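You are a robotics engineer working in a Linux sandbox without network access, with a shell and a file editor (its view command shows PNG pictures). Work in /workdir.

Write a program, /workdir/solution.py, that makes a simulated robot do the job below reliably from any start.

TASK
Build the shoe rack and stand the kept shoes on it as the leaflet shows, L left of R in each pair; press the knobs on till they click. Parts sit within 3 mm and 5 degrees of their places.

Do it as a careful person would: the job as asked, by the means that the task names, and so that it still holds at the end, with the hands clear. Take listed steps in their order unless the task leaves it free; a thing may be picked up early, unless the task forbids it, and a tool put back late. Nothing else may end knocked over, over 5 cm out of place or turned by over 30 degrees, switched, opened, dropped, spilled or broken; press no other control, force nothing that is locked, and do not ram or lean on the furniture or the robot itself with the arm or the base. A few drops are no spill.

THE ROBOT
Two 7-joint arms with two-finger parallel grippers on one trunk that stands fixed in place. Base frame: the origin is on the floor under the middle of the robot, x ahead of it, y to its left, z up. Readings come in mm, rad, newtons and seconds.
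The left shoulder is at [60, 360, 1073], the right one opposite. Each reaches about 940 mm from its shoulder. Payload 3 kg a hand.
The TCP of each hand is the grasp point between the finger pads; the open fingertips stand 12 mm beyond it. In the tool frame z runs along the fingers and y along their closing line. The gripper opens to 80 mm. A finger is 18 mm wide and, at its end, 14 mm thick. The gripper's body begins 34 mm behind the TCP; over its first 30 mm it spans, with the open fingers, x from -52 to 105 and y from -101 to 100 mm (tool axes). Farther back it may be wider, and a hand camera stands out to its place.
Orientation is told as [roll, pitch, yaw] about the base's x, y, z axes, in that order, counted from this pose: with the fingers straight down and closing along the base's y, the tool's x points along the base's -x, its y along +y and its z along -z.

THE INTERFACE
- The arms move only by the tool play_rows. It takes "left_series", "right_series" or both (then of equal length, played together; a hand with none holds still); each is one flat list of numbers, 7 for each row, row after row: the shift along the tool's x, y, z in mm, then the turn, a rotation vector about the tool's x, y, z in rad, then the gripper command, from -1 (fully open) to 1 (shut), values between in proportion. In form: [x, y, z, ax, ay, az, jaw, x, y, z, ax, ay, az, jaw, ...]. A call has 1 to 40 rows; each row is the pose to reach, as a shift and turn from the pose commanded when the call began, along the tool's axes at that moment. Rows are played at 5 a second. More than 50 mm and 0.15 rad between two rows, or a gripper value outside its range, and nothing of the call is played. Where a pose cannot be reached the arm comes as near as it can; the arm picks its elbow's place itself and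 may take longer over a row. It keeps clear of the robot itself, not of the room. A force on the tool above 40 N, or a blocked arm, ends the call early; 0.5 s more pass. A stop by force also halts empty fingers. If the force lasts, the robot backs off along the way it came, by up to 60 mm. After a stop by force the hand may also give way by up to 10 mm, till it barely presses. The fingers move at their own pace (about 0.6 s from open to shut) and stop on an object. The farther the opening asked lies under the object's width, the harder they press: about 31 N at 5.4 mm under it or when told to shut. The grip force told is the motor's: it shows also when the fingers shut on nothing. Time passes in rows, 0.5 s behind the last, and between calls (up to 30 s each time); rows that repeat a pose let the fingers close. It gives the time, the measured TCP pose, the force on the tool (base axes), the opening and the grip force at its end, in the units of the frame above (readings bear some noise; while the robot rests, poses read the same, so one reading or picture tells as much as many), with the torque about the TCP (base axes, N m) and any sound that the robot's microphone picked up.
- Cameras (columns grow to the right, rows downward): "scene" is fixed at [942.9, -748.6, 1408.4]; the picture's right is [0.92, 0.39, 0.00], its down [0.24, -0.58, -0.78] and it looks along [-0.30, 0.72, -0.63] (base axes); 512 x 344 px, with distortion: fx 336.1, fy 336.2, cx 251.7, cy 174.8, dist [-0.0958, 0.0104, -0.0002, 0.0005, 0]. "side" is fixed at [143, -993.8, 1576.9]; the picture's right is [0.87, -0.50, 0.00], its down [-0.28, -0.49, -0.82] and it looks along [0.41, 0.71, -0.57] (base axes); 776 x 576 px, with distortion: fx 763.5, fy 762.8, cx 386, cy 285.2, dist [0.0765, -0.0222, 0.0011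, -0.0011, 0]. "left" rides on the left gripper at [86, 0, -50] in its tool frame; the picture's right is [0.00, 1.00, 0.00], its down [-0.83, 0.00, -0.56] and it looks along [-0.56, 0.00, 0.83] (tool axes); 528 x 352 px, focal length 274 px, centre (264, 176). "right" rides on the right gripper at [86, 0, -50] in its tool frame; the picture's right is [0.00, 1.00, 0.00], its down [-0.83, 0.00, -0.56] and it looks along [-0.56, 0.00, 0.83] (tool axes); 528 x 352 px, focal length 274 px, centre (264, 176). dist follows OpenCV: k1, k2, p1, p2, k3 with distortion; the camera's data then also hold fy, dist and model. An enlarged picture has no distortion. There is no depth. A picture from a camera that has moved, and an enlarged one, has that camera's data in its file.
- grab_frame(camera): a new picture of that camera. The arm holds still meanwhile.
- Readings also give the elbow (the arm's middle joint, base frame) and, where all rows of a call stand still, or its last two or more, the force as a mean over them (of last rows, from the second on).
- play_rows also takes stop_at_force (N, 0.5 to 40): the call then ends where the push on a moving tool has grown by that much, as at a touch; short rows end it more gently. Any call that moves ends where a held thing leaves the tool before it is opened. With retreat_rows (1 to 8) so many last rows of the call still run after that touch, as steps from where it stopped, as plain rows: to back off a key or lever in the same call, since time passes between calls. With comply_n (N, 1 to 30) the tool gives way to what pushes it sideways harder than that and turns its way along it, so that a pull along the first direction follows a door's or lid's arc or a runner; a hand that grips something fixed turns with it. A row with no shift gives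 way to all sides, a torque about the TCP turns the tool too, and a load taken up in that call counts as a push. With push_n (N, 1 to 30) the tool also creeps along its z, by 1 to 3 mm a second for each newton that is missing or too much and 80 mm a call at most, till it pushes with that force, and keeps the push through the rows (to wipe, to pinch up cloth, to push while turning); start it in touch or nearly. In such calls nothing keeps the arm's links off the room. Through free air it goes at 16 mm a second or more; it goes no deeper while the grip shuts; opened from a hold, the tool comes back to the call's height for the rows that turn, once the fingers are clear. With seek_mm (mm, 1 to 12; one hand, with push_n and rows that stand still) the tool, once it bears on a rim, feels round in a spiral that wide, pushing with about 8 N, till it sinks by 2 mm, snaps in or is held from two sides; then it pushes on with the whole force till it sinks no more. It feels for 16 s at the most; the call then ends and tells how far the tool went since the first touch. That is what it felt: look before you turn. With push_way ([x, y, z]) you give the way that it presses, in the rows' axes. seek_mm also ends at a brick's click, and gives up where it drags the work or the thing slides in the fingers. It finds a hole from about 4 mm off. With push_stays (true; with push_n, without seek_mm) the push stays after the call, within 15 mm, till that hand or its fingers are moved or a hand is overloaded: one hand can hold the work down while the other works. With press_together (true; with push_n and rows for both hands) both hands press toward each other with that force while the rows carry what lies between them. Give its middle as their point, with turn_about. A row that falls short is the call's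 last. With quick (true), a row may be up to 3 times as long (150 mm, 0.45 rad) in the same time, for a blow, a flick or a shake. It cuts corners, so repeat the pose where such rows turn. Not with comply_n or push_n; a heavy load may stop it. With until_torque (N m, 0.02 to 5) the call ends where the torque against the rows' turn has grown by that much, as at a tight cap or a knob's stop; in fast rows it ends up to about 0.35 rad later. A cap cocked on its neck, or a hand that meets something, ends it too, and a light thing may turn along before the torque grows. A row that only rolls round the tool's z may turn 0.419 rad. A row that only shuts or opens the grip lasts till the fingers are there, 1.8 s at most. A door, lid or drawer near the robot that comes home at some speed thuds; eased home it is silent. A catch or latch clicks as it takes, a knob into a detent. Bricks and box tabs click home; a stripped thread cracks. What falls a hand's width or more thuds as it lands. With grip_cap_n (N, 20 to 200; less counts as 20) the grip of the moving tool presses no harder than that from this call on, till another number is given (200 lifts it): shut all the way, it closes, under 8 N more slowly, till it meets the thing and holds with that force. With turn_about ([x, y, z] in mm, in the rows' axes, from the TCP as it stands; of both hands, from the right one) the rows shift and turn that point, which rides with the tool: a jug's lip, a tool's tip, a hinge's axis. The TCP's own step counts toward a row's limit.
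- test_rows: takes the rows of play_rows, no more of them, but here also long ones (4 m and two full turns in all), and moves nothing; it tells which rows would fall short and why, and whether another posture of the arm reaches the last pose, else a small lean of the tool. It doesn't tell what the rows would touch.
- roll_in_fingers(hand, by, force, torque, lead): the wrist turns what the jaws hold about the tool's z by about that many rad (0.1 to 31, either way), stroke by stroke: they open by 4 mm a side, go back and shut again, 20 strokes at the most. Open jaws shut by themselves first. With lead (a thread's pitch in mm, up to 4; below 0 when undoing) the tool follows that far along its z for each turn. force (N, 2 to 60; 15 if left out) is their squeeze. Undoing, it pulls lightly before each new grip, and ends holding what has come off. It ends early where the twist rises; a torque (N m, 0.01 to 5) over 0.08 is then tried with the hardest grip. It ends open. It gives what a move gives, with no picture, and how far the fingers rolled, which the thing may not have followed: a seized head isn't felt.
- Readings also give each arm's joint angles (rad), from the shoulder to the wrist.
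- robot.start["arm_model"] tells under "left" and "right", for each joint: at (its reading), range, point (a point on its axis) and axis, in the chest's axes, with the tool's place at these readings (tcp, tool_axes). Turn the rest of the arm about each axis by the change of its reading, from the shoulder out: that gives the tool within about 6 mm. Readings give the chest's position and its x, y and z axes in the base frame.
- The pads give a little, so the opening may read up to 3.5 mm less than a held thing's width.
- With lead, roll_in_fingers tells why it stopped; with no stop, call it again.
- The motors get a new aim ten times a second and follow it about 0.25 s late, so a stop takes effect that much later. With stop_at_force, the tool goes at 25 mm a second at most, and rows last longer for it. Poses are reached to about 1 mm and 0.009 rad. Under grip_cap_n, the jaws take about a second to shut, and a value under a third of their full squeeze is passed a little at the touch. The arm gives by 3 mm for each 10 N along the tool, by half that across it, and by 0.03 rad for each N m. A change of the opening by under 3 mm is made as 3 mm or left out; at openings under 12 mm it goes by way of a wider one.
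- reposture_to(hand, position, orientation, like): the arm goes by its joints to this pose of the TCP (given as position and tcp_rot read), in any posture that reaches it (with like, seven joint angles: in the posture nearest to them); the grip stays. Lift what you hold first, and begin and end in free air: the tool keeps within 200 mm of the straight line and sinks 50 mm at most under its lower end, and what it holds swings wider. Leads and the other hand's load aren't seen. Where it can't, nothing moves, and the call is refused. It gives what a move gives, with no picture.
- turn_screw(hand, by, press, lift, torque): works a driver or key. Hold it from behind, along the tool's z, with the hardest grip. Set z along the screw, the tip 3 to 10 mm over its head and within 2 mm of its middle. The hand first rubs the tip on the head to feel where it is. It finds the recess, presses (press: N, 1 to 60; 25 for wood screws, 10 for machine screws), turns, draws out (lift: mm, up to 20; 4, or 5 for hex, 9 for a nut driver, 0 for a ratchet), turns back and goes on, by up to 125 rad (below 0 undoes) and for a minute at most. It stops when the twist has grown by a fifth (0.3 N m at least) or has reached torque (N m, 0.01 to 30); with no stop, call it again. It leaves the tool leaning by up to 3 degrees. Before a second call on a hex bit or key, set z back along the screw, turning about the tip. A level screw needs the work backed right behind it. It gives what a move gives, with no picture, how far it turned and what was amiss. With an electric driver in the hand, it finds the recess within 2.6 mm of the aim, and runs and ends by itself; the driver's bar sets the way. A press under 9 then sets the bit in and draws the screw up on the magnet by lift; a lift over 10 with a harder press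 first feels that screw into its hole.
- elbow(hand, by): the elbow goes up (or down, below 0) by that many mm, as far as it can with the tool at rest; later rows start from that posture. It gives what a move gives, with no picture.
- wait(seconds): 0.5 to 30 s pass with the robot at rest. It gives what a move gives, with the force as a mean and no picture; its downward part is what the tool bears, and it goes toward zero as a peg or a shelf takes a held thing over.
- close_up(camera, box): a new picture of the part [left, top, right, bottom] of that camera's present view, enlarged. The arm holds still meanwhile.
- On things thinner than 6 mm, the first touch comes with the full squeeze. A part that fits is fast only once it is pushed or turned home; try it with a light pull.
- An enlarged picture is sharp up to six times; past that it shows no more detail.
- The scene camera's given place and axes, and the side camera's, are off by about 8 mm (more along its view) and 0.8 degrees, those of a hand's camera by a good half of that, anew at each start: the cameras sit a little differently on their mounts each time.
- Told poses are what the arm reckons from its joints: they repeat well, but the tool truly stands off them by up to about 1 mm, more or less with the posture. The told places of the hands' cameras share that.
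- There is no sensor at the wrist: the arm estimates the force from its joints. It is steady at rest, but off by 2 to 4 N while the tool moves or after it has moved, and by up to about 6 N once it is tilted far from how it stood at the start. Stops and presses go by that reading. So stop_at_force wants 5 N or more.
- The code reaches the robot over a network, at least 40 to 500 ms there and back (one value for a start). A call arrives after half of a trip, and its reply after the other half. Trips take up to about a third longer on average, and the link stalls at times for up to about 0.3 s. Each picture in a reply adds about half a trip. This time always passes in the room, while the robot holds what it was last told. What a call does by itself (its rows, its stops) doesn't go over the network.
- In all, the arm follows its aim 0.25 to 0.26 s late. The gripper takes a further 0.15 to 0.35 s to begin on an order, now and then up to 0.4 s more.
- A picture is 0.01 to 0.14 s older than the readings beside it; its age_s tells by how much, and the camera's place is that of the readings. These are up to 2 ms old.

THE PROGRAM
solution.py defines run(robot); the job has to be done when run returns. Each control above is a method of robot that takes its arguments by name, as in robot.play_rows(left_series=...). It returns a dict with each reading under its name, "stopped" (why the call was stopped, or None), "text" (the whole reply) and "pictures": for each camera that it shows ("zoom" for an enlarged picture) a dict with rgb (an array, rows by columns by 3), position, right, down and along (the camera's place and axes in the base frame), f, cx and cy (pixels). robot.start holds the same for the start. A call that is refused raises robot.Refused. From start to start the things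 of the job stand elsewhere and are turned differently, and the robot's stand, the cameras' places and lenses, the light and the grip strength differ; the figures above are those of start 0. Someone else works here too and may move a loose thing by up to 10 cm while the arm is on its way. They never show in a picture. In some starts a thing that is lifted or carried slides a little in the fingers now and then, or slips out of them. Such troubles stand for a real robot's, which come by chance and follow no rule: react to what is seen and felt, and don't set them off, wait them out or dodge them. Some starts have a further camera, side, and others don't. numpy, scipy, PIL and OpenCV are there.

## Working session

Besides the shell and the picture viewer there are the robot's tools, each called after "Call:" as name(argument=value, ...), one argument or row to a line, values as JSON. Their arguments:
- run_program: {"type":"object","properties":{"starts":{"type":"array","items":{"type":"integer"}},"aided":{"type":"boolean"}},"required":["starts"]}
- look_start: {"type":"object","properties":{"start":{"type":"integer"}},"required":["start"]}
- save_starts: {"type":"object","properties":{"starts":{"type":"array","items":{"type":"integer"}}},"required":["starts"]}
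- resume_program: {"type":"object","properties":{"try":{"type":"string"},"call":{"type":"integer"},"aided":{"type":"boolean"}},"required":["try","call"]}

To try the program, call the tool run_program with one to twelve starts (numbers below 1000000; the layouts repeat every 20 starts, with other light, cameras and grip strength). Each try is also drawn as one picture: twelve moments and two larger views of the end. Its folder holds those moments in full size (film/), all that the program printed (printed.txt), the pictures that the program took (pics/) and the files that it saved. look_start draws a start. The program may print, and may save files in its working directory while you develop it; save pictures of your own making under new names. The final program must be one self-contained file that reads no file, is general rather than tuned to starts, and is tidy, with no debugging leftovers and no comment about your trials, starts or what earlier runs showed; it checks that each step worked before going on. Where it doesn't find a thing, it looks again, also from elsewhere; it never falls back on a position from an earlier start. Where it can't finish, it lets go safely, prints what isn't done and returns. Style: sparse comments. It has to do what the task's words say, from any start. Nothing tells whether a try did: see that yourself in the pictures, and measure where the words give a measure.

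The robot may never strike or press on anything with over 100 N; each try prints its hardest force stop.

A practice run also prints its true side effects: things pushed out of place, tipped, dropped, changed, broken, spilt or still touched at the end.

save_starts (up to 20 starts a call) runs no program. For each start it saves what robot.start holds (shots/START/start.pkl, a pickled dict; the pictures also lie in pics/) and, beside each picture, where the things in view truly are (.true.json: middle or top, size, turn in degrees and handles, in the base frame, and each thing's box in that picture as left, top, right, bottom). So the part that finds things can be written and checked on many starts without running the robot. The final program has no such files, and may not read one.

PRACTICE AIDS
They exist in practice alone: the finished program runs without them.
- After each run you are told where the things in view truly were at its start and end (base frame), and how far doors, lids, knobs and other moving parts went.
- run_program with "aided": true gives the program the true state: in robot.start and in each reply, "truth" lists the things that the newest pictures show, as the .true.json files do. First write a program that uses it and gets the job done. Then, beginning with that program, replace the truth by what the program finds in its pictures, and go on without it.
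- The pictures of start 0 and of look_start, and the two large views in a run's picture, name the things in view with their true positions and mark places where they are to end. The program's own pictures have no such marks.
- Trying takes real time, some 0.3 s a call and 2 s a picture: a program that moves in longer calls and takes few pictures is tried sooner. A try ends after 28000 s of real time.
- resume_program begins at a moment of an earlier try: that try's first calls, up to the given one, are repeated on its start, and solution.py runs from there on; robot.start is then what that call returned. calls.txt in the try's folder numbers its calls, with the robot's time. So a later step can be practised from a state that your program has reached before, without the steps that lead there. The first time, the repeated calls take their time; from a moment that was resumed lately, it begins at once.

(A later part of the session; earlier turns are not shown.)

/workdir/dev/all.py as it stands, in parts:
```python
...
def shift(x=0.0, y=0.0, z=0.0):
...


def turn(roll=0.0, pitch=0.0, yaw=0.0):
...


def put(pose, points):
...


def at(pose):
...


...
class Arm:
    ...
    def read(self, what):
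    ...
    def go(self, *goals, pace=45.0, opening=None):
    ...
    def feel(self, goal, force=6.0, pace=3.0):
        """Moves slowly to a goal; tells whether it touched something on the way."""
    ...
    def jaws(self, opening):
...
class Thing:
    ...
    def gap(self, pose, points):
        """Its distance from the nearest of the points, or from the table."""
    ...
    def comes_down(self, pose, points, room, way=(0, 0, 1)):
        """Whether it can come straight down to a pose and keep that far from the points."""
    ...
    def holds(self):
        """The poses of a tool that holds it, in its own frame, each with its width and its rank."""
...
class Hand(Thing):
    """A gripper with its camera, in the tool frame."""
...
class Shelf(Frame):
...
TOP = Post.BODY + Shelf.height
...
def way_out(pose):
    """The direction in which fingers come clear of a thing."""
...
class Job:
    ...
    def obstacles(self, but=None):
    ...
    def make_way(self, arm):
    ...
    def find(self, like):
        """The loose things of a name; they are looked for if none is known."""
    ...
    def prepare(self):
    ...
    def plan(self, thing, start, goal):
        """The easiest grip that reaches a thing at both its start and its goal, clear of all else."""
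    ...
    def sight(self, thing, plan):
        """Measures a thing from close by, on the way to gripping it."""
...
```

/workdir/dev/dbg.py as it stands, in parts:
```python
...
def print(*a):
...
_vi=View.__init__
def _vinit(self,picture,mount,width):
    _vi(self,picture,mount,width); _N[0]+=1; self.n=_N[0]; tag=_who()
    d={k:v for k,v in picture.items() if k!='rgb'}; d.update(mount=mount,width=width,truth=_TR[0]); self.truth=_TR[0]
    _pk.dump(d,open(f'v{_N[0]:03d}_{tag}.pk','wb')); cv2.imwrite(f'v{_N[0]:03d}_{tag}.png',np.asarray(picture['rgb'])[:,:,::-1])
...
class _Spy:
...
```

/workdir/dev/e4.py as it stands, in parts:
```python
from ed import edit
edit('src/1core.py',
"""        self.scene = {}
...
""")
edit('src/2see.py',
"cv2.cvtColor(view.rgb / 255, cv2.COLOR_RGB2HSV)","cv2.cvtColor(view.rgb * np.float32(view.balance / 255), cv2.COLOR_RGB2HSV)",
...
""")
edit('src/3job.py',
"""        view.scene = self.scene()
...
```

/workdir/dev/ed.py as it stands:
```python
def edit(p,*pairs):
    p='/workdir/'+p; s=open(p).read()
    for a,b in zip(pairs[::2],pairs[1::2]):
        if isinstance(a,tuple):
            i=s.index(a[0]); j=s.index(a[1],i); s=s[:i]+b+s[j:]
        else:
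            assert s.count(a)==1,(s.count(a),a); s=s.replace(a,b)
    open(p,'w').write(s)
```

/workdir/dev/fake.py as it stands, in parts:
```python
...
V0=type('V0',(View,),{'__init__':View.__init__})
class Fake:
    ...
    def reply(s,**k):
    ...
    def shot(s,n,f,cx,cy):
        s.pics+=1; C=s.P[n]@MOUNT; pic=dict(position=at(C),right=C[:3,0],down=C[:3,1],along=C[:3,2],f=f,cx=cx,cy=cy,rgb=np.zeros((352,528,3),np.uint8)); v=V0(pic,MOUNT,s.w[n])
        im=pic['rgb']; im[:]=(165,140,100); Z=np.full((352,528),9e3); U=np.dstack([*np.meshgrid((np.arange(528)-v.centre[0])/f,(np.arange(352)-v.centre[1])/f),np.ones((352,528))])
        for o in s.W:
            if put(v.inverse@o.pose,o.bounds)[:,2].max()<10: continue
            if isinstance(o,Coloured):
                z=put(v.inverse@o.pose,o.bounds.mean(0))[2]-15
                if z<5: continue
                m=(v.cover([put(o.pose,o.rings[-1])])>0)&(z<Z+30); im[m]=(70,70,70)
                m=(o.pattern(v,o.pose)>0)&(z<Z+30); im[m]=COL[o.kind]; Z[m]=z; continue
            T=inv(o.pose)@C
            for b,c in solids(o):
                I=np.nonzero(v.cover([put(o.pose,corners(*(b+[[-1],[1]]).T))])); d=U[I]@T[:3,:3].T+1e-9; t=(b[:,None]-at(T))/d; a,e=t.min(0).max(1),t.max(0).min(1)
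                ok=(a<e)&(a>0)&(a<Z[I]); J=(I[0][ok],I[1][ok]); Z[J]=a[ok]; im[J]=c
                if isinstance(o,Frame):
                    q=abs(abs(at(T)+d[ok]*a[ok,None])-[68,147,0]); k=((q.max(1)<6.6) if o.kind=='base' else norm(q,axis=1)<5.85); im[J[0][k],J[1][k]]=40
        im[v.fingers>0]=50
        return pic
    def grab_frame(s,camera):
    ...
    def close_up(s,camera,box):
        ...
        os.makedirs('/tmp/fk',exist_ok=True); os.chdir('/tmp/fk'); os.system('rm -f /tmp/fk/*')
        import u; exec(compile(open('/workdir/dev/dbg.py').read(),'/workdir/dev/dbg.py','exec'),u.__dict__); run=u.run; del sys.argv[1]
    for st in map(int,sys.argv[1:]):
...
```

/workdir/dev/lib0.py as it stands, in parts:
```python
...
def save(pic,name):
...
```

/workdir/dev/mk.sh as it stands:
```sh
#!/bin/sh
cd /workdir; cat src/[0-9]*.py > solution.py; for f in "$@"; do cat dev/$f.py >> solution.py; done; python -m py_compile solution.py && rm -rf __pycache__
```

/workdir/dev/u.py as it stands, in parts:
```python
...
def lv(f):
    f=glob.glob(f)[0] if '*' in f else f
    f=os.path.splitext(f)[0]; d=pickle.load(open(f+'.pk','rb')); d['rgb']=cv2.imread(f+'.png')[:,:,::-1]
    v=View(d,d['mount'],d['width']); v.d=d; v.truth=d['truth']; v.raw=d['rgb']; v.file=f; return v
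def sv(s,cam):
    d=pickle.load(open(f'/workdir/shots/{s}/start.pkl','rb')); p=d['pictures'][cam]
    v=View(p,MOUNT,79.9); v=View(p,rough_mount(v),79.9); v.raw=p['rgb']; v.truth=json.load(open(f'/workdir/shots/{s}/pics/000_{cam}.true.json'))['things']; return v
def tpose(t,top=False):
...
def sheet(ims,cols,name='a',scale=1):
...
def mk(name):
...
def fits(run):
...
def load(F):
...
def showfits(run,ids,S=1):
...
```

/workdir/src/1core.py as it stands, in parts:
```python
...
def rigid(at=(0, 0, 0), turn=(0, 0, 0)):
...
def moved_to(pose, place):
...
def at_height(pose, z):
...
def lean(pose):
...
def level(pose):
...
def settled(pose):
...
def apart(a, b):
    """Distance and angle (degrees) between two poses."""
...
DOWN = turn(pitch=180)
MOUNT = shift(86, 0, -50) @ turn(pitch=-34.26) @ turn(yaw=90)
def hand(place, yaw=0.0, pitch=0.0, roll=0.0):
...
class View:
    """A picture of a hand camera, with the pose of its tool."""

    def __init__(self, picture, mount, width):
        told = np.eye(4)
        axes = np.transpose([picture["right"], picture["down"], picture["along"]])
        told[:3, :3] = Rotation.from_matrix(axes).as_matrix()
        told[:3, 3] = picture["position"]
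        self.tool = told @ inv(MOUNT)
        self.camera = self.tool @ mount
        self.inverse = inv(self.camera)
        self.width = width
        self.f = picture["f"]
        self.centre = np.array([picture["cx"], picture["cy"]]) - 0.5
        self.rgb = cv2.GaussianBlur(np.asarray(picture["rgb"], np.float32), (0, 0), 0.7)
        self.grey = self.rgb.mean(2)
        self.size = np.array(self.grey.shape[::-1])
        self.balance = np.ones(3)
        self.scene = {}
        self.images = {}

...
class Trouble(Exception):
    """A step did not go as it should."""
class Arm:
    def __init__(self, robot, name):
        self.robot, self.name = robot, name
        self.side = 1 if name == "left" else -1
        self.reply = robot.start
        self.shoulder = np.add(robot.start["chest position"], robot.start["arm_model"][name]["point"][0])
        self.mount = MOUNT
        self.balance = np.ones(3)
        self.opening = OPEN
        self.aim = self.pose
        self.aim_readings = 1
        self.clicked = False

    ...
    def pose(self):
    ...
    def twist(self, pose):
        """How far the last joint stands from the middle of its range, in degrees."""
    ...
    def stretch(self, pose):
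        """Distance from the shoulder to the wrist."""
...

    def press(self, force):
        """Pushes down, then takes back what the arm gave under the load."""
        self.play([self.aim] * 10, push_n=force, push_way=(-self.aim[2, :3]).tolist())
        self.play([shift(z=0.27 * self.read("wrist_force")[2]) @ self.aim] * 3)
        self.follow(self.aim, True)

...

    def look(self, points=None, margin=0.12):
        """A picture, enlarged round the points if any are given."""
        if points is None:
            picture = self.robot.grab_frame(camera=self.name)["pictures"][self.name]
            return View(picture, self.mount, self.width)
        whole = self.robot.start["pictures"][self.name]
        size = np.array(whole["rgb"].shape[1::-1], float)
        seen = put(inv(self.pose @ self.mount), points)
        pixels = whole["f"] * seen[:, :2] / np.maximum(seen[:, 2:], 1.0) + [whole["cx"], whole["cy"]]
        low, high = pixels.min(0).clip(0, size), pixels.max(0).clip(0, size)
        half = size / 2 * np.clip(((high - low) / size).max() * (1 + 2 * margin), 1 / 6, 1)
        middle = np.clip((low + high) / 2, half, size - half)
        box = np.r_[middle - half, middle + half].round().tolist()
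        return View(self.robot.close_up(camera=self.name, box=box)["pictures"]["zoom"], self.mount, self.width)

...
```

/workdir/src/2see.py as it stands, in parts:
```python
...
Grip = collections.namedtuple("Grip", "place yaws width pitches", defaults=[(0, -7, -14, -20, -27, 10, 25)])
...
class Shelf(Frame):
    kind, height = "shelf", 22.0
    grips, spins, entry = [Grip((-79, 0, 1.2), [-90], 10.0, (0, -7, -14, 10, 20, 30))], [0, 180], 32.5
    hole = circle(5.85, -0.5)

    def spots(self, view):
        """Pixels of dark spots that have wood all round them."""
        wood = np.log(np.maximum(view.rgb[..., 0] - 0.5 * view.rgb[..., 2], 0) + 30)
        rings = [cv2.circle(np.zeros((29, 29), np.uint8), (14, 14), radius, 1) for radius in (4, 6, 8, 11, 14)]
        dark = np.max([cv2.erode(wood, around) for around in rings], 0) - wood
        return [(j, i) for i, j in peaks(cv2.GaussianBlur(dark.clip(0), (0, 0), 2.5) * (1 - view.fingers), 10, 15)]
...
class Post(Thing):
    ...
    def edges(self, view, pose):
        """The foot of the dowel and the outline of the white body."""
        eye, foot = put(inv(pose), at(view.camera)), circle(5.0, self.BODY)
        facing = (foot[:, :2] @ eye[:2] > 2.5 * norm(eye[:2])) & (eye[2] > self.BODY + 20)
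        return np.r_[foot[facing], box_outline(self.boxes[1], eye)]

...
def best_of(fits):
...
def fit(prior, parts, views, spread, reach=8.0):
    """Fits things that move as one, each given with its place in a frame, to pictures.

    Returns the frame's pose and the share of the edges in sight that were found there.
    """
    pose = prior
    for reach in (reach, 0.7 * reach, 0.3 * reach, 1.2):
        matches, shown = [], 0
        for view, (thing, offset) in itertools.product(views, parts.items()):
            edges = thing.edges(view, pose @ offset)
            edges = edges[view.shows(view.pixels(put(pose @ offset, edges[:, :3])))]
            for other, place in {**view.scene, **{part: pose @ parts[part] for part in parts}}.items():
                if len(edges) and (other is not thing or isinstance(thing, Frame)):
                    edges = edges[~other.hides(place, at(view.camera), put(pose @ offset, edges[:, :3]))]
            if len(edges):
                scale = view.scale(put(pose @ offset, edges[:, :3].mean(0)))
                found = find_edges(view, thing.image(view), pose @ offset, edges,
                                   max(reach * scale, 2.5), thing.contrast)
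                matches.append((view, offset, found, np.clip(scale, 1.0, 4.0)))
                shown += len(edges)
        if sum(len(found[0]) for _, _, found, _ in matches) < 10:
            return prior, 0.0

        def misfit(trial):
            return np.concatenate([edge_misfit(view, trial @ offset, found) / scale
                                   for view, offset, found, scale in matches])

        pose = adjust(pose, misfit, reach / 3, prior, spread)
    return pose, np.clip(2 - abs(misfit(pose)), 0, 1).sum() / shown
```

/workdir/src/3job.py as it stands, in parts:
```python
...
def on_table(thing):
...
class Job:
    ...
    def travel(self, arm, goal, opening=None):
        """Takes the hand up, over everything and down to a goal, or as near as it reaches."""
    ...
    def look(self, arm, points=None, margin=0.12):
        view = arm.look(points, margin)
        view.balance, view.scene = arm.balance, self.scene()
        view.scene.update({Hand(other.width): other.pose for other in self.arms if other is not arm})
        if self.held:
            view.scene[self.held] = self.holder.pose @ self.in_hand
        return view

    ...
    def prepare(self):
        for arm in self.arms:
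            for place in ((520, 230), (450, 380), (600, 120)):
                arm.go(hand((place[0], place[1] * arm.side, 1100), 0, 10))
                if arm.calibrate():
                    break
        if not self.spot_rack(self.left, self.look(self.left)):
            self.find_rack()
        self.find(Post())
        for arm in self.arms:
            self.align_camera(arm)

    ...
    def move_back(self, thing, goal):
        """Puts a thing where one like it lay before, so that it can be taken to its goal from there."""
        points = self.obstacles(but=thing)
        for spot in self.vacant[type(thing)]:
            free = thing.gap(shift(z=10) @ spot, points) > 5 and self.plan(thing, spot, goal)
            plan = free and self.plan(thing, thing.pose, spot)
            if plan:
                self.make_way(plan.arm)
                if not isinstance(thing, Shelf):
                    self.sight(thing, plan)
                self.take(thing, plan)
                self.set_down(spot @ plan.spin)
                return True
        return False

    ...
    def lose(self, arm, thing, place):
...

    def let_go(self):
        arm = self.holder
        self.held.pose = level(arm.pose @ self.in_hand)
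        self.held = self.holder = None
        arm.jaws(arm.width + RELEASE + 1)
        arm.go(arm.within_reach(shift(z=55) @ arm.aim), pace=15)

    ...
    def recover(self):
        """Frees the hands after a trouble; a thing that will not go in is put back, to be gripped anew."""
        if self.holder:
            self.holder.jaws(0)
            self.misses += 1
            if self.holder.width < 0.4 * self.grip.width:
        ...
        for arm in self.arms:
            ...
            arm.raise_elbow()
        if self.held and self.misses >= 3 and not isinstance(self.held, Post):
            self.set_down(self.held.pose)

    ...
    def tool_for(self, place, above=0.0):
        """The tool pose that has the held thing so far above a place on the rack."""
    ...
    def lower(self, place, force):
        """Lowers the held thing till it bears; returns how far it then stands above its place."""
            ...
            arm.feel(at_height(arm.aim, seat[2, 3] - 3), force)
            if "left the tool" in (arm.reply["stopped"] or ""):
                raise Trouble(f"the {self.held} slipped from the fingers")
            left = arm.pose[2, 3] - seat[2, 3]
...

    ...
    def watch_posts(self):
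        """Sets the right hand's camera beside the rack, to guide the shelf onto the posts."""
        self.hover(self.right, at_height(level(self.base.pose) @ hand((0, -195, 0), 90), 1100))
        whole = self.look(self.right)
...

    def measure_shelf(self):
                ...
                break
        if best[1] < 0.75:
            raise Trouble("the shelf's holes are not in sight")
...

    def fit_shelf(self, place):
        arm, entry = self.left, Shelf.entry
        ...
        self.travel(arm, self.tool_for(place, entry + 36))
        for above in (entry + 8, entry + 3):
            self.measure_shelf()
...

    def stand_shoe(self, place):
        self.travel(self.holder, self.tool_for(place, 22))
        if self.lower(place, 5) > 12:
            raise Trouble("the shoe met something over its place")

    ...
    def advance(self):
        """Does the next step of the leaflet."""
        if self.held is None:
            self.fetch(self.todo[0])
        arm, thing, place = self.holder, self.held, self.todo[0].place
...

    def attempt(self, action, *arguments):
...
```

```bash
cd /workdir; dev/lg 024_start80 98 150 | awk '{if($2 ~ /^fit/ && $4=="post"){s=substr($7,2)+0; if($1!=c){if(b)print b; b=$0;m=s;c=$1} else if(s>m){b=$0;m=s}} else {if(b)print b; b=""; c=0; if($2!~/recover/)print}}' | cut -c1-135 | head -24; echo; dev/lg 024_start84 318 345 | grep -v "sight" | cut -c1-140 | head -20
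```

```text
 98 fit91 attempt-sight post [39, 40] s0.94 [0. 0.7 -0.6] [0.1 -0. -0.1] err [-0.3 -0.3] z -1.3 yaw -0.4 tilt 0.1/0
 101 take-feel right [617.4, 214.1, 867.4] [-0. -20. 92.] F [-0.9, 2.3, -0.7] w 33.4 0.0 t238 el [304 -176 1190]
 102 take-jaws right [617.5, 214.0, 867.6] [-0. -20. 92.] F [-0.8, 2.3, -0.7] w 17.2 28.9 t241 el [304 -176 1190]
 105 fit93 line_up-rack [41] s1.00 [-0.3 0.7 0.] [-0. -0. -0.] err [-0.3 0.6] z -0.2 yaw 0.4 tilt 0.0/0
 106 fit100 attempt-fit_post post [41, 42] s0.78 [0.1 0.1 -2.7] [0.6 3.2 -0.1] err [-0.8 -0.4] z 0.9 yaw -0.8 tilt 1.1/0
 108 lower-feel right [853.8, -139.2, 895.5] [1. -20. -2.] F [-1.0, 0.2, -0.6] w 17.2 28.8 TOUCH t257 el [343 -249 1192]
 108 PRINT Trouble: the post did not go into its socket
 112 fit103 line_up-rack [43] s1.00 [0.2 -0.1 0.] [-0. -0. -0.] err [-0.1 0.5] z -0.2 yaw 0.3 tilt 0.0/0
 113 fit104 attempt-fit_post post [43, 44] s0.82 [0.1 0.3 2.1] [-0.1 -0.7 0.2] err [1.2 0.2] z -3.3 yaw -0.4 tilt 1.4/1
 115 lower-feel right [852.2, -139.9, 879.5] [-0. -20. -1.] F [1.1, 0.3, -0.5] w 17.2 28.5 t270 el [345 -248 1185]
 119 fit113 rack [45] s0.93 [0.4 -0.9 -0.8] [0. 0.1 0.] err [0.2 -0.4] z -1.0 yaw 0.4 tilt 0.1/0
 119 fit114 attempt-inspect boot L [45] s0.71 [-0.2 0.2 0.2] [-0. -0.1 0.3] err [0.9 -0.6] z -0.7 yaw -0.3 tilt 0.1/0
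 119 fit115 attempt-inspect boot R [45] s0.68 [0.1 -1.3 0.2] [-0. -0.1 0.2] err [0.4 -0.2] z -0.8 yaw 0.6 tilt 0.0/0
 122 fit116 attempt-sight post [46] s0.91 [2.2 1.3 -0.2] [0. -0.1 -1.1] err [-1.1 -0.3] z -0.5 yaw -0.3 tilt 0.1/0
 124 fit118 attempt-sight post [46, 47] s0.92 [0. -0. -0.3] [0. -0.2 -0.1] err [-1.1 -0.3] z -0.8 yaw -0.4 tilt 0.2/0
 127 take-feel left [691.9, 216.3, 867.8] [0. -20. 3.] F [1.0, -1.3, 1.4] w 33.8 0.1 t301 el [279 323 1313]
 128 take-jaws left [691.8, 216.2, 867.9] [0. -20. 3.] F [0.8, -0.3, 2.0] w 17.5 28.8 t303 el [279 325 1312]
 131 fit120 line_up-rack [48] s1.00 [-1.2 -0.4 0.] [0. -0. 0.] err [-1. -0.8] z -0.2 yaw 0.4 tilt 0.0/0
 132 fit122 attempt-fit_post post [48, 49] s0.72 [0.1 -0.2 -1.6] [-0.1 -1.4 0.1] err [-0.8 -0.1] z -3.8 yaw -0.0 tilt 1.5/1
 134 lower-feel left [861.0, 153.2, 895.8] [0. -19. -2.] F [1.1, -0.8, 2.5] w 17.5 28.7 TOUCH t318 el [360 295 1186]
 135 lower-feel left [861.0, 153.1, 895.8] [0. -19. -1.] F [1.1, -0.8, 2.6] w 17.5 28.9 TOUCH t319 el [360 295 1186]
 135 PRINT Trouble: the post did not go into its socket
 140 fit130 line_up-rack [50] s1.00 [0.2 0.2 0.] [0. -0. -0.] err [-0.8 -0.6] z -0.2 yaw 0.4 tilt 0.0/0
 141 fit132 attempt-fit_post post [50, 51] s0.70 [0.1 -0. -1.] [-0.3 -0.9 0.2] err [0.1 -0.1] z -3.3 yaw -0.1 tilt 0.7/2

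 320 fit179 rack [99] s0.89 [2.4 -0.3 -1.8] [-0.4 -0. 0.2] err [0.5 -1.3] z -2.0 yaw 0.0 tilt 0.4/0
 327 take-feel right [686.7, -173.8, 782.5] [0. -0. 87.] F [1.8, -0.5, 0.4] w 26.4 0.0 t776 el [334 -324 1248]
 328 take-jaws right [686.7, -173.9, 782.4] [0. -0. 87.] F [1.2, -0.3, 0.5] w 10.8 32.1 t779 el [334 -324 1246]
 331 lower-feel right [639.5, 103.3, 940.4] [-0. -0. 90.] F [0.8, -0.8, -0.3] w 8.4 31.9 TOUCH t790 el [300 -220 1243]
 331 PRINT Trouble: the shoe met something over its place
 332 recover-jaws right [639.5, 103.5, 940.5] [0. -0. 90.] F [0.4, -0.9, -0.4] w 8.4 31.6 t791 el [300 -220 1243]
 335 lower-feel right [639.9, 103.6, 940.4] [0. -0. 90.] F [1.8, -1.5, 1.7] w 8.4 32.6 TOUCH t798 el [302 -221 1242]
 335 PRINT Trouble: the shoe met something over its place
 336 recover-jaws right [639.9, 103.6, 940.4] [0. -0. 90.] F [1.8, -1.6, 1.3] w 8.4 31.9 t800 el [302 -221 1242]
 339 lower-feel right [640.9, 103.3, 940.3] [0. -0. 90.] F [0.2, -1.1, 0.6] w 8.4 32.5 TOUCH t807 el [302 -221 1242]
 339 PRINT Trouble: the shoe met something over its place
 340 recover-jaws right [640.0, 102.9, 940.2] [0. -0. 90.] F [0.1, -0.9, 0.3] w 8.4 31.7 t809 el [302 -220 1243]
 342 travel-go right [687.2, -174.0, 853.5] [0. -0. 87.] F [0.9, -1.3, 1.4] w 0.0 24.1 stopped in row 22 (right hand): the held thing left t
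 342 PRINT Trouble: stopped in row 22 (right hand): the held thing left the tool; the commanded pose is now the measured one
 344 lower-feel right [640.1, 102.6, 920.7] [0. -0. 90.] F [1.7, -1.7, 1.0] w 0.0 23.6 t826 el [304 -219 1237]
```

```bash
cd /workdir; cat > dev/lp <<'E'
#!/bin/sh
/workdir/dev/lg $1 $2 $3 | awk '{if($2 ~ /^fit/ && $3=="attempt-fit_post"){s=substr($7,2)+0; if($1!=c){if(b)print b; b=$0;m=s;c=$1} else if(s>m){b=$0;m=s}} else {if(b)print b; b=""; c=0; if($2!~/recover/)print}}' | grep -E "line_up|fit_post|lower" | sed 's/attempt-fit_post //; s/ el .*//' | cut -c1-135
E
chmod +x dev/lp; dev/lp 024_start80 141 180; dev/lg 024_start84 344 380 | grep -vE "sight|tumbled" | cut -c1-140 | head -12; cd dev; python - <<'E'
from u import *
sheet(showfits('024_start80',[122,132]),2)
E
```

```text
 141 fit132 post [50, 51] s0.70 [0.1 -0. -1.] [-0.3 -0.9 0.2] err [0.1 -0.1] z -3.3 yaw -0.1 tilt 0.7/2
 143 lower-feel left [860.7, 153.5, 895.7] [-0. -19. -1.] F [-1.1, -2.0, 1.0] w 17.5 28.7 TOUCH t333
 144 lower-feel left [861.2, 153.4, 895.6] [-0. -19. -1.] F [-1.0, -1.5, 0.9] w 17.5 29.4 TOUCH t335
 149 fit140 line_up-rack [52] s1.00 [-0. 0. 0.] [0. -0. -0.] err [-0.8 -0.5] z -0.2 yaw 0.4 tilt 0.0/0
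 150 fit144 post [52, 53] s0.69 [0.1 -0.1 2.8] [-0.2 -2.6 0.2] err [0.3 -0.1] z -3.3 yaw -0.5 tilt 1.2/2
 152 lower-feel left [859.8, 152.9, 895.7] [-0. -20. -2.] F [1.6, -0.7, 1.8] w 17.5 28.5 TOUCH t350
 153 lower-feel left [860.5, 152.5, 895.6] [-0. -20. -2.] F [2.2, -0.5, 1.9] w 17.5 28.8 TOUCH t351
 157 fit150 line_up-rack [54] s1.00 [-0.1 -0.1 0.] [0. -0. -0.] err [-1. -0.7] z -0.2 yaw 0.4 tilt 0.0/0
 158 fit154 post [54, 55] s0.77 [0.1 -0.1 2.5] [-0.3 -1.7 0.2] err [0. -0.4] z -3.1 yaw -0.6 tilt 1.0/2
 160 lower-feel left [859.3, 154.4, 895.8] [-0. -21. -1.] F [0.1, -1.7, 2.1] w 17.5 28.9 TOUCH t364
 161 lower-feel left [858.3, 154.6, 895.4] [-0. -21. -1.] F [-0.3, -0.1, 2.4] w 17.5 29.1 TOUCH t365
 165 fit160 line_up-rack [56] s1.00 [0.2 0.1 0.] [0. -0. -0.] err [-0.8 -0.6] z -0.2 yaw 0.4 tilt 0.0/0
 166 fit164 post [56, 57] s0.74 [0.1 -0. 2.5] [-0.2 -1.5 0.3] err [0.4 -0.2] z -3.0 yaw -0.5 tilt 0.3/1
 168 lower-feel left [861.3, 151.9, 895.3] [-1. -21. -1.] F [2.3, -2.2, 1.2] w 17.5 28.8 TOUCH t378
 169 lower-feel left [861.6, 152.0, 895.3] [-1. -21. -1.] F [1.0, -1.3, 1.7] w 17.5 29.2 TOUCH t380
 173 fit170 line_up-rack [58] s1.00 [-0.3 0. 0.] [0. -0. -0.] err [-1.1 -0.5] z -0.2 yaw 0.4 tilt 0.0/0
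 174 fit174 post [58, 59] s0.78 [0.1 -0. 2.2] [-0.3 -0.5 0.3] err [0.2 -0.7] z -2.9 yaw -0.5 tilt 1.9/3
 176 lower-feel left [862.3, 154.9, 879.7] [-1. -22. -2.] F [0.5, -1.6, 3.9] w 17.5 29.1 t394
 344 lower-feel right [640.1, 102.6, 920.7] [0. -0. 90.] F [1.7, -1.7, 1.0] w 0.0 23.6 t826 el [304 -219 1237]
 348 fit186 rack [102] s0.92 [-0.1 0.5 -1.7] [-0.3 0. 0.] err [0.4 -0.8] z -2.0 yaw 0.1 tilt 0.3/0
 348 fit187 attempt-inspect strap shoe L [102] s0.74 [-0.4 -0.1 0.] [0. -0. -1.2] err [1. 1.4] z -2.5 yaw -0.1 tilt 0.3/0
 349 fit188 attempt-inspect strap shoe R [103] s0.00 [-0. 0. -0.] [-0. -0. -0.] err [1.4 -61.5] z -2.1 yaw 1.1 tilt 0.3/0
 355 fit211 find-forget_moved trainer R [104] s0.65 [-0.2 -0.6 0.] [-0. -0. 1.2] err [1. 0.6] z 0.0 yaw 1.1 tilt 0.0/0
 361 fit234 find-forget_moved trainer L [107] s0.81 [-0.2 -0.2 0.2] [0. -0. 0.] err [0.2 -0.6] z 0.3 yaw -0.7 tilt 0.0/0
 361 fit235 find-forget_moved trainer R [107] s0.83 [0.6 -0. 0.1] [-0. -0. -0.2] err [1.8 1.3] z 0.0 yaw -0.2 tilt 0.1/0
 368 take-feel right [677.7, -160.3, 782.5] [0. 0. 78.] F [1.5, -0.9, -0.4] w 26.4 0.0 t898 el [325 -296 1254]
 369 take-jaws right [677.5, -160.3, 782.6] [0. 0. 78.] F [0.9, -0.8, -0.4] w 10.8 32.1 t900 el [325 -298 1254]
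 372 lower-feel right [639.8, 102.5, 926.6] [-0. 0. 90.] F [2.0, -1.3, 1.8] w 10.8 31.6 TOUCH t912 el [296 -211 1242]
 376 fit242 rack [112] s0.90 [0.1 -0.1 -1.7] [-0.4 -0. -0.] err [0.6 -1.] z -1.9 yaw 0.1 tilt 0.4/0
 376 fit243 attempt-inspect strap shoe L [112] s0.75 [-0.5 -0.1 -0.] [0. -0. -1.1] err [0.9 1.4] z -2.5 yaw -0.1 tilt 0.4/0
```

View /workdir/v/a.png

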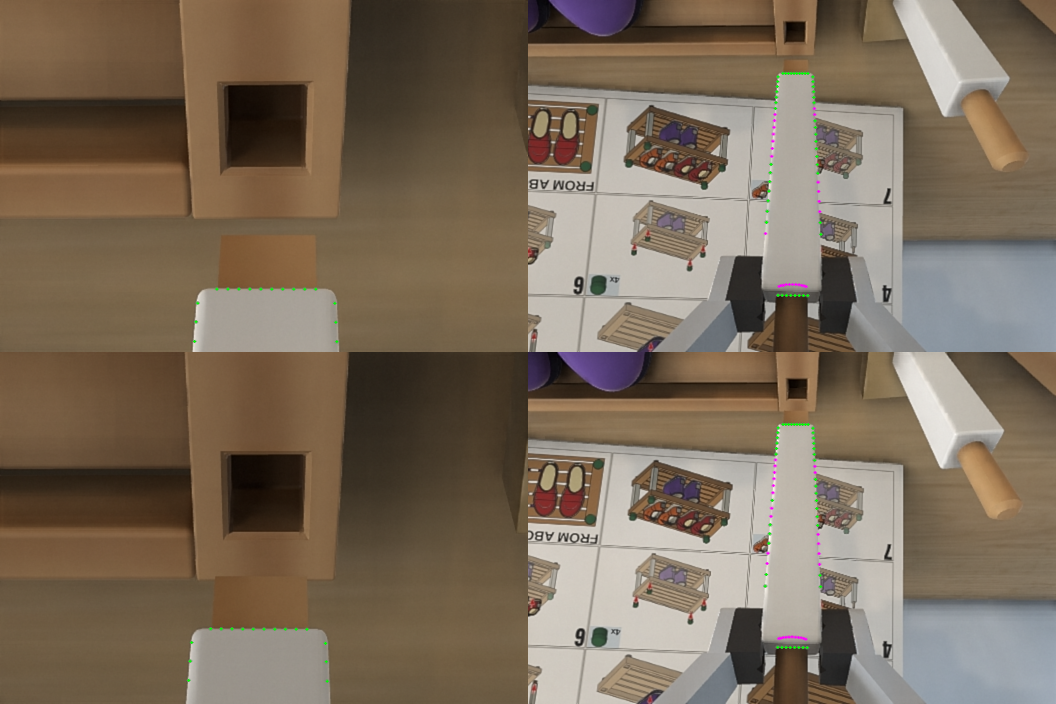

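```bash
cd /workdir/dev; cat > t24.py <<'E'
from u import *
out=[]
for d in sorted(glob.glob('/workdir/runs/02[2-4]*'))[int(sys.argv[1])::2]:
    r=d.split('/')[-1]; G=collections.defaultdict(list)
    for F in fits(r):
        if F['who'].endswith('fit_post'): G[F['views'][0][0]].append(F)
    for n,g in G.items():
        parts,views=load(g[0]); post=next(iter(parts)); tool=g[0]['prior']; off=parts[post]; best=(None,0)
        for pitch,slide in itertools.product((0,3,-3),(0,4,8) if views[0].width>13 else range(0,28,4)):
            o=turn(pitch=pitch)@off@shift(z=-slide); p,s=fit(tool,{post:o},views,(0.3,0.3,2,0.4,1.5,0.5),3.0); best=best_of([best,(p@o,s-.01*abs(pitch))])
            if s>.9: break
        old=max(g,key=lambda F:F['share']); P0=old['pose']@old['parts'][0][1]
        c=[put(P,(0,0,60.75)) for P in (P0,best[0])]; t=min([t for t in views[-1].truth if 'post' in t['name']],key=lambda t:norm(c[1]-t['centre']))
        out.append([int(r[9:]),n,(c[0]-t['centre'])[2],(c[1]-t['centre'])[2],old['share'],best[1],put(inv(best[0]),at(views[0].camera))[2]-105])
np.save(f'/tmp/p{sys.argv[1]}.npy',out)
E
cat > t25.py <<'E'
import numpy as np
np.set_printoptions(precision=2,suppress=True)
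o=np.vstack([np.load(f'/tmp/p{k}.npy') for k in (0,1)]); print(len(o),o[:,2:4].mean(0),o[:,2:4].std(0)); print(o[(abs(o[:,2:4]+.4)>1.7).any(1)])
E
python - <<'E'
from ed import edit
edit('src/2see.py',"(other is not thing or isinstance(thing, Frame))","(other is not thing or not isinstance(thing, Coloured))","(eye[2] > self.BODY + 20)","(eye[2] > self.BODY)")
E
export OMP_NUM_THREADS=1; time (python t24.py 0 & python t24.py 1; wait); python t25.py
```

```text
117 [-1.23 -1.05] [0.88 0.62]
[[61.   32.   -2.1  -2.11  0.93  1.   52.83]
 [65.   33.   -2.54 -2.68  0.89  0.97 43.41]
 [60.   55.   -3.2  -0.97  0.9   0.89 16.66]
 [60.   60.   -2.4  -0.48  0.93  0.92 13.25]
 [60.   65.   -3.24 -1.26  0.99  0.99 13.34]
 [87.   73.   -3.49 -3.4   0.93  1.   61.49]
 [87.   78.   -2.67 -2.56  0.93  1.   61.31]
 [87.   83.   -2.75 -2.72  0.93  1.   62.15]
 [80.   43.   -3.31 -0.78  0.82  0.88 17.98]
 [80.   48.   -3.75 -0.77  0.72  0.79 19.54]
 [80.   50.   -3.3  -0.74  0.7   0.77 18.11]
 [80.   52.   -3.32 -0.34  0.69  0.79 18.2 ]
 [80.   54.   -3.15 -0.72  0.77  0.81 15.8 ]
 [80.   56.   -2.96 -0.65  0.74  0.78 15.52]
 [80.   58.   -2.85 -0.78  0.78  0.85 13.89]
 [88.   49.   -2.23 -1.53  0.6   0.61  5.95]]
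real	0m21.939s
user	0m27.209s
sys	0m0.436s
```

```bash
cd /workdir/dev; python - <<'E'
from ed import edit
edit('src/1core.py',
('''    def __init__(self, picture, mount, width):''','''        self.camera = self.tool @ mount'''),
'''    def __init__(self, picture, told_mount, mount, width):
        axes = Rotation.from_matrix(np.transpose([picture["right"], picture["down"], picture["along"]]))
        self.tool = rigid(picture["position"], axes.as_rotvec()) @ inv(told_mount)
''',
'''        self.mount = MOUNT
        self.balance''','''        self.mount = MOUNT
        self.told_places = {}
        self.balance''',
'''    def look(self, points=None, margin=0.12):
''','''    def view(self, picture):
        self.told_places[self.reply["time_s"]] = put(inv(self.pose), picture["position"])
        return View(picture, moved_to(MOUNT, np.mean([*self.told_places.values()], 0)), self.mount, self.width)

    def look(self, points=None, margin=0.12):
''',
'''            picture = self.robot.grab_frame(camera=self.name)["pictures"][self.name]
            return View(picture, self.mount, self.width)
''','''            return self.view(self.robot.grab_frame(camera=self.name)["pictures"][self.name])
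''',
'''return View(self.robot.close_up(camera=self.name, box=box)["pictures"]["zoom"], self.mount, self.width)''',
'''return self.view(self.robot.close_up(camera=self.name, box=box)["pictures"]["zoom"])''')
edit('dev/dbg.py','''def _vinit(self,picture,mount,width):
    _vi(self,picture,mount,width);''','''def _vinit(self,picture,told,mount,width):
    _vi(self,picture,told,mount,width);''','d.update(mount=mount,','d.update(told=told,mount=mount,')
edit('dev/u.py',"View(d,d['mount']","View(d,d.get('told',MOUNT),d['mount']","v=View(p,MOUNT,79.9); v=View(p,rough","v=View(p,MOUNT,MOUNT,79.9); v=View(p,MOUNT,rough")
edit('dev/fake.py',"V0(pic,MOUNT,","V0(pic,MOUNT,MOUNT,")
E
cat > t26.py <<'E'
from fake import *
def state(run):
    s=int(run[9:]); R=Fake(s%20); J=Job(R)
    FS=list(fits(run)); F=[f for f in FS if 'tumbled' in f['who'] and f['name']=='shelf']; 
    first=[f for f in FS if 'sight' in f['who'] and f['name']=='shelf'][1]
    J.base.pose=[p for n,p in first['views'][0][1] if n=='base'][0]
    for st in J.todo[:6]: t=st.like; t.pose=J.base.pose@st.place; J.built[t]=st.place
    J.todo=J.todo[6:]
    for n,p in first['views'][0][1]:
        if n[:4] in('stra','trai','knob'): t=mk(n); t.pose=p; J.loose.append(t)
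    J.vacant[Shelf].append(level(first['pose']))
    return J,F
if __name__=='__main__':
  for run in ('024_start86','023_start60','023_start63','023_start67'):
    J,F=state(run); f=[f for f in F if f['share']>.7][-1]; S=Shelf(); S.pose=settled(f['pose']); J.loose.append(S); spot=J.vacant[Shelf][0]; goal=J.base.pose@J.todo[0].place
    rel=inv(J.base.pose)@S.pose
    print(run,at(rel),Rotation.from_matrix(rel[:3,:3]).as_euler('xyz',degrees=True),S.gap(shift(z=10)@spot,J.obstacles(but=S)),bool(J.plan(S,spot,goal)),bool(J.plan(S,S.pose,spot)),bool(J.plan(S,S.pose,goal)))
    P=J.obstacles(but=S)
    for h,w,_ in list(S.holds())[::2]:
        g=S.pose@h; print('   ',at(g).round(),round(J.left.stretch(g)),round(J.left.twist(g)),round(lean(g@DOWN)),round(Hand(19).gap(g,P)),Hand(19).comes_down(g,P,2,way_out(S.pose)),end='')
    print()
E
python t26.py; ./lg 024_start86 186 222 | grep -v tumbled | head
```

```text
024_start86 [  3.78  -3.39 158.56] [ -0.1   -0.04 172.5 ] 5.08311003492156 True True True
    [668.  84. 933.] 584 150 0 30 True    [668.  84. 933.] 599 150 14 26 True    [668.  84. 933.] 567 150 20 30 True    [512. 108. 933.] 435 -25 0 30 True    [512. 108. 933.] 418 -25 14 25 True    [512. 108. 933.] 464 -25 20 30 True
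023_start60 [-18.28 238.12  70.34] [-15.95 -54.74  32.04] 5.333388386630986 True False False
    [738. 224. 780.] 526 -12 56 -31 False    [738. 224. 780.] 535 -19 60 -36 False    [738. 224. 780.] 543 -1 55 -28 False    [816. 270. 909.] 555 164 56 24 True    [816. 270. 909.] 566 171 55 17 True    [816. 270. 909.] 556 153 62 30 True
023_start63 [  3.81   9.79 110.08] [21.13  0.47  0.06] 5.045087568243616 True True True
    [578. -35. 885.] 613 -10 21 26 True    [578. -35. 885.] 580 -10 7 27 True    [578. -35. 885.] 661 -10 41 23 True    [736. -41. 884.] 739 163 21 19 True    [736. -41. 884.] 767 163 35 11 True    [736. -41. 884.] 702 163 1 30 True
023_start67 [ -0.45 116.61 146.21] [-20.69  -0.71 179.81] 5.126130436534936 True True True
    [747. 165. 919.] 656 151 21 12 True    [747. 165. 919.] 674 151 35 10 True    [747. 165. 919.] 632 152 1 17 True    [589. 163. 921.] 514 -24 21 11 True    [589. 163. 921.] 492 -24 7 14 True    [589. 163. 921.] 547 -24 41 13 True
 202 PRINT Trouble: no grip took the shelf straight to its place
 217 PRINT Trouble: no grip took the shelf straight to its place
```

```bash
cd /workdir/dev; cat > t27.py <<'E'
from u import *
ims=[]
for r in ('024_start89','024_start81','024_start86'):
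    G=collections.defaultdict(list)
    for F in fits(r):
        if 'measure_shelf' in F['who']: G[F['views'][0][0]].append(F)
    print(r,[(len(g),round(g[0]['share'],2),round(max(f['share'] for f in g),2)) for g in G.values()])
    g=list(G.values())[0]; ims+=showfits(r,[max(g,key=lambda f:f['share'])['i']])
sheet(ims,3,scale=.7)
E
python t27.py; ./lg 024_start89 180 230 "measure_shelf" | sort -k1,1n -k8,8r | awk '$1!=p{print; p=$1}' | cut -c1-150
```

```text
024_start89 [(30, np.float64(0.63), np.float64(0.79)), (30, np.float64(0.75), np.float64(0.88)), (1, np.float64(0.89), np.float64(0.89))]
024_start81 [(30, np.float64(0.86), np.float64(0.87)), (1, np.float64(1.0), np.float64(1.0)), (1, np.float64(1.0), np.float64(1.0))]
024_start86 [(30, np.float64(0.53), np.float64(0.56)), (30, np.float64(0.31), np.float64(0.47))]
 186 fit143 fit_shelf-measure_shelf shelf [64, 65, 66] s0.79 [-0.8 1.7 -7.8] [1.3 0.9 0.4] err [-0.5 -0.3] z -10.4 yaw 0.3 tilt 4.1/0
 190 fit172 fit_shelf-measure_shelf shelf [67, 68, 69] s0.88 [0.5 -0.3 12.1] [-1.1 -0.4 -0.4] err [-0.1 1.3] z -0.2 yaw 0.6 tilt 3.9/4
 195 fit199 fit_shelf-measure_shelf shelf [70, 71, 72] s0.89 [-0.1 0.1 1.7] [-0. 0. 0.] err [0.2 1.5] z -0.9 yaw 0.1 tilt 0.3/0
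```

View /workdir/v/a.png

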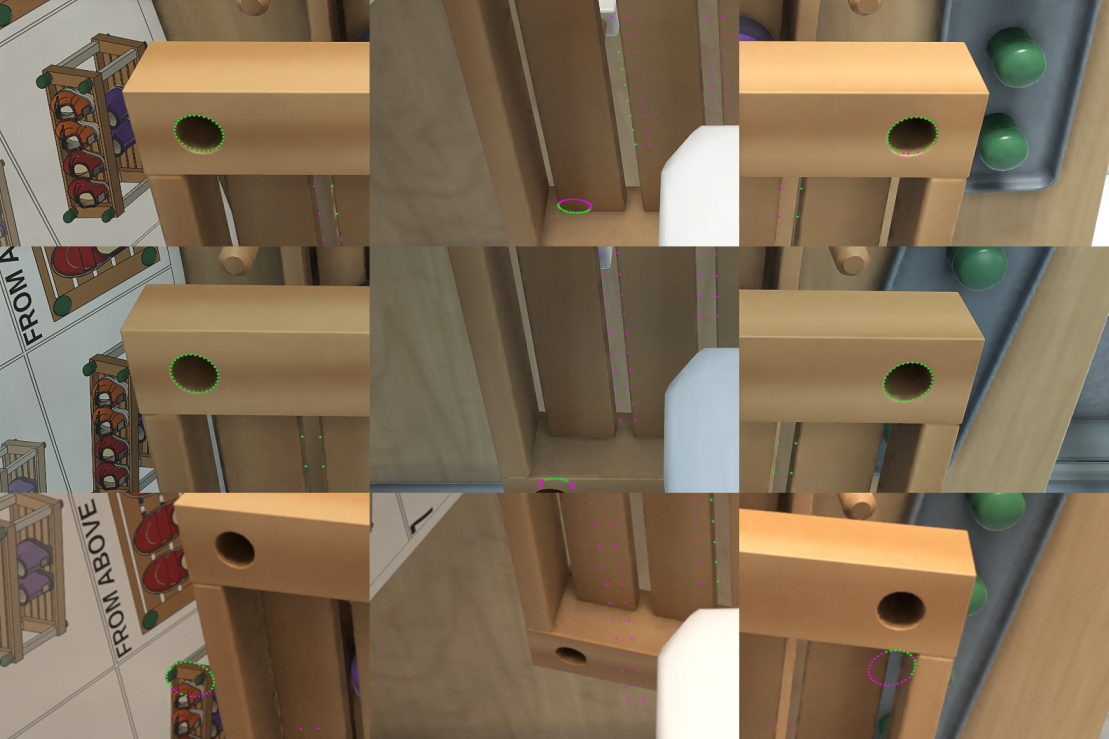

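```bash
cd /workdir/dev; cat > x21.py <<'E'

def run(robot):
    J=Job(_Spy(robot)); J.prepare(); S=J.find(Shelf())[0]; plan=J.plan(S,S.pose,J.base.pose@shift(z=TOP)); arm=J.left
    J.make_way(arm); J.sight(S,plan); g=S.pose@plan.hold; _bi.print(at(g))
    for op,back in ((26,1.0),(14,1.0),(26,.6),(14,.6),(26,.3),(14,.3),(14,0),(26,0)):
        arm.jaws(op); arm.go(shift(z=6)@g,pace=8); t=arm.feel(shift(z=-10)@g,5,1.5); z0=arm.pose[2,3]; f0=arm.read('wrist_force')[2]
        if back: arm.go(shift(z=back)@arm.aim)
        z1=arm.pose[2,3]; arm.jaws(0); _bi.print(op,back,t,z0,f0,z1,arm.pose[2,3],arm.read('wrist_force'),arm.width,bool(arm.reply['stopped']))
    arm.jaws(26); arm.go(shift(z=50)@g,pace=8)
E
./mk.sh dbg x21
```

```text
(no output)
```

Call:
run_program(
  starts=[87],
  aided=true,
)

```text
start 87: the program ran to its end; ended at 159 s after 83 calls; force stops 0; side effects: none; picture: runs/027_start87/film.png
truly, at the start (base frame, mm): shoe rack base middle [672.0, 49.0, 757.0], turned -89.0 degrees; slatted rack shelf middle [654.0, 493.0, 751.0], turned 118.0 degrees; rack post middle [511.0, 268.0, 823.0], turned -87.0 degrees; rack post middle [586.0, 273.0, 823.0], turned -87.0 degrees; rack post middle [661.0, 277.0, 823.0], turned -87.0 degrees; rack post middle [735.0, 281.0, 823.0], turned -87.0 degrees; toddler boot middle [689.0, -353.0, 784.0], turned -86.0 degrees; toddler boot middle [527.0, -186.0, 784.0], turned -93.0 degrees; toddler strap shoe middle [527.0, -270.0, 767.0], turned -87.0 degrees; toddler strap shoe middle [689.0, -186.0, 767.0], turned -92.0 degrees; toddler trainer middle [527.0, -353.0, 774.0], turned -94.0 degrees; toddler trainer middle [689.0, -269.0, 774.0], turned -88.0 degrees; rack knob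 middle [517.0, 159.0, 756.0], turned 86.0 degrees; rack knob middle [513.0, 105.0, 756.0], turned 86.0 degrees; rack knob middle [509.0, 51.0, 756.0], turned 86.0 degrees; rack knob middle [505.0, -3.0, 756.0], turned 86.0 degrees
truly, at the end (base frame, mm): shoe rack base middle [672.0, 49.0, 757.0], turned -89.0 degrees; slatted rack shelf middle [653.0, 493.0, 751.0], turned 118.0 degrees; rack post middle [511.0, 268.0, 823.0], turned -87.0 degrees; rack post middle [586.0, 273.0, 823.0], turned -87.0 degrees; rack post middle [661.0, 277.0, 823.0], turned -87.0 degrees; rack post middle [735.0, 281.0, 823.0], turned -87.0 degrees; toddler boot middle [689.0, -353.0, 784.0], turned -86.0 degrees; toddler boot middle [527.0, -186.0, 784.0], turned -93.0 degrees; toddler strap shoe middle [527.0, -270.0, 767.0], turned -87.0 degrees; toddler strap shoe middle [689.0, -186.0, 767.0], turned -92.0 degrees; toddler trainer middle [527.0, -353.0, 774.0], turned -94.0 degrees; toddler trainer middle [689.0, -269.0, 774.0], turned -88.0 degrees; rack knob middle [517.0, 159.0, 756.0], turned 86.0 degrees; rack knob middle [513.0, 105.0, 756.0], turned 86.0 degrees; rack knob middle [509.0, 51.0, 756.0], turned 86.0 degrees; rack knob middle [505.0, -3.0, 756.0], turned 86.0 degrees
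[691.4 423.7 762.6]
26 1.0 True 761.5 0.3 762.5 762.5 [ 0.9 -2.2 -1.3] 9.9 False
14 1.0 True 761.3 0.2 762.5 762.5 [-0.5 -0.7 -1. ] 9.9 False
26 0.6 True 761.5 -0.6 761.5 761.6 [ 0.7 -2.4 -0.1] 9.9 False
14 0.6 True 761.5 0.7 762.4 762.4 [ 0.5 -2.6  0.1] 9.9 False
26 0.3 True 761.5 0.7 761.4 761.5 [ 1.  -2.4  0.9] 9.9 False
14 0.3 True 761.7 0.3 761.4 761.6 [-0.6 -3.5 -0.5] 9.9 False
14 0 True 761.4 -1.0 761.4 761.4 [ 0.6 -3.1 -0.2] 9.9 False
26 0 True 761.3 0.8 761.3 761.8 [-0.3 -2.9  1.4] 9.9 False
```

```bash
cd /workdir/dev; python - <<'E'
from ed import edit
edit('src/1core.py',
'''    def press(self, force):
''','''    def bottom_out(self):
        """Takes the open fingers as deep as they go without bearing on anything."""
        self.feel(self.aim @ shift(z=15), 6, 1.5)
        self.go(self.aim @ shift(z=-0.8))

    def press(self, force):
''')
edit('src/2see.py',"Grip((-79, 0, 1.2)","Grip((-79, 0, 1)")
edit('src/3job.py',
"thing.gap(shift(z=10) @ spot, points) > 5","thing.gap(shift(z=20) @ spot, points) > 5",
'''        arm.jaws(0)
        if abs(arm.width - plan.width)''','''        if isinstance(thing, Shelf) and on_table(thing):
            arm.bottom_out()
        arm.jaws(0)
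        if abs(arm.width - plan.width)''',
'''    def let_go(self):
''','''    def holding(self):
        """Whether a thing is in hand; one that has slipped out is to be looked for again."""
        if self.held and self.holder.width < 0.4 * self.grip.width:
            self.lose(self.holder, self.held, at(self.holder.pose @ self.in_hand))
            self.held = self.holder = None
        return self.held is not None

    def let_go(self):
''',
('''        if self.holder:
            self.holder.jaws(0)''','''        for arm in self.arms:
            if arm.aim[2, 3] < 1000'''),
'''        if self.holding():
            self.holder.jaws(0)
            self.misses += 1
''',
"        if self.held and self.misses >= 3 and","        if self.holding() and self.misses >= 3 and",
'''            if "left the tool" in (arm.reply["stopped"] or ""):
''','''            if "left the tool" in (arm.reply["stopped"] or "") or arm.width < 3:
''',
'''        if self.held is None:
            self.fetch''','''        if not self.holding():
            self.fetch''',
'''        if self.held:
            self.attempt(self.set_down''','''        if self.holding():
            self.attempt(self.set_down''',
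"hand((0, -195, 0), 90), 1100))","hand((0, -190, 0), 90, -8), 1110))",
"if best[1] < 0.75:","if best[1] < 0.8:",
'''        self.travel(self.holder, self.tool_for(place, 22))
        if self.lower(place, 5) > 12:''','''        self.travel(self.holder, self.tool_for(place, 32))
        if self.lower(place, 5) > 22:''',
('''    def fit_shelf(self, place):''','''        for above in (entry + 8'''),
'''    def regrip_shelf(self, place):
        """Rests the shelf on top of the dowels and takes a full grip of it again."""
        arm = self.left
        self.in_hand = inv(self.grip.hold)
        arm.feel(at_height(arm.aim, self.tool_for(place, Shelf.entry)[2, 3]))
        arm.jaws(self.grip.opening)
        arm.bottom_out()
        arm.jaws(0)
        if not self.holding():
            raise Trouble("the fingers missed the shelf")
        arm.go(shift(z=12) @ arm.aim, pace=8)

    def fit_shelf(self, place):
        arm, entry = self.left, Shelf.entry
        if apart(arm.aim, self.tool_for(place, entry))[0] > 260:
            self.travel(arm, self.tool_for(shift(2, 310) @ place, entry + 36))
        self.travel(arm, self.tool_for(shift(2, 6) @ place, entry + 36))
        if not self.attempt(self.measure_shelf) or apart(self.in_hand, inv(self.grip.hold))[1] > 6:
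            self.regrip_shelf(place)
''')
E
export OMP_NUM_THREADS=1; python fake.py dbg 6 2>&1 | tail -3; ./mk.sh dbg
```

```text
  !! hand hits shelf jaws
  !! hand hits shelf go
layout 6 errors 1 1 1 1 1 1 1 2 1 1 1 2 1 2 1 345 calls 100 pics 56 s
```

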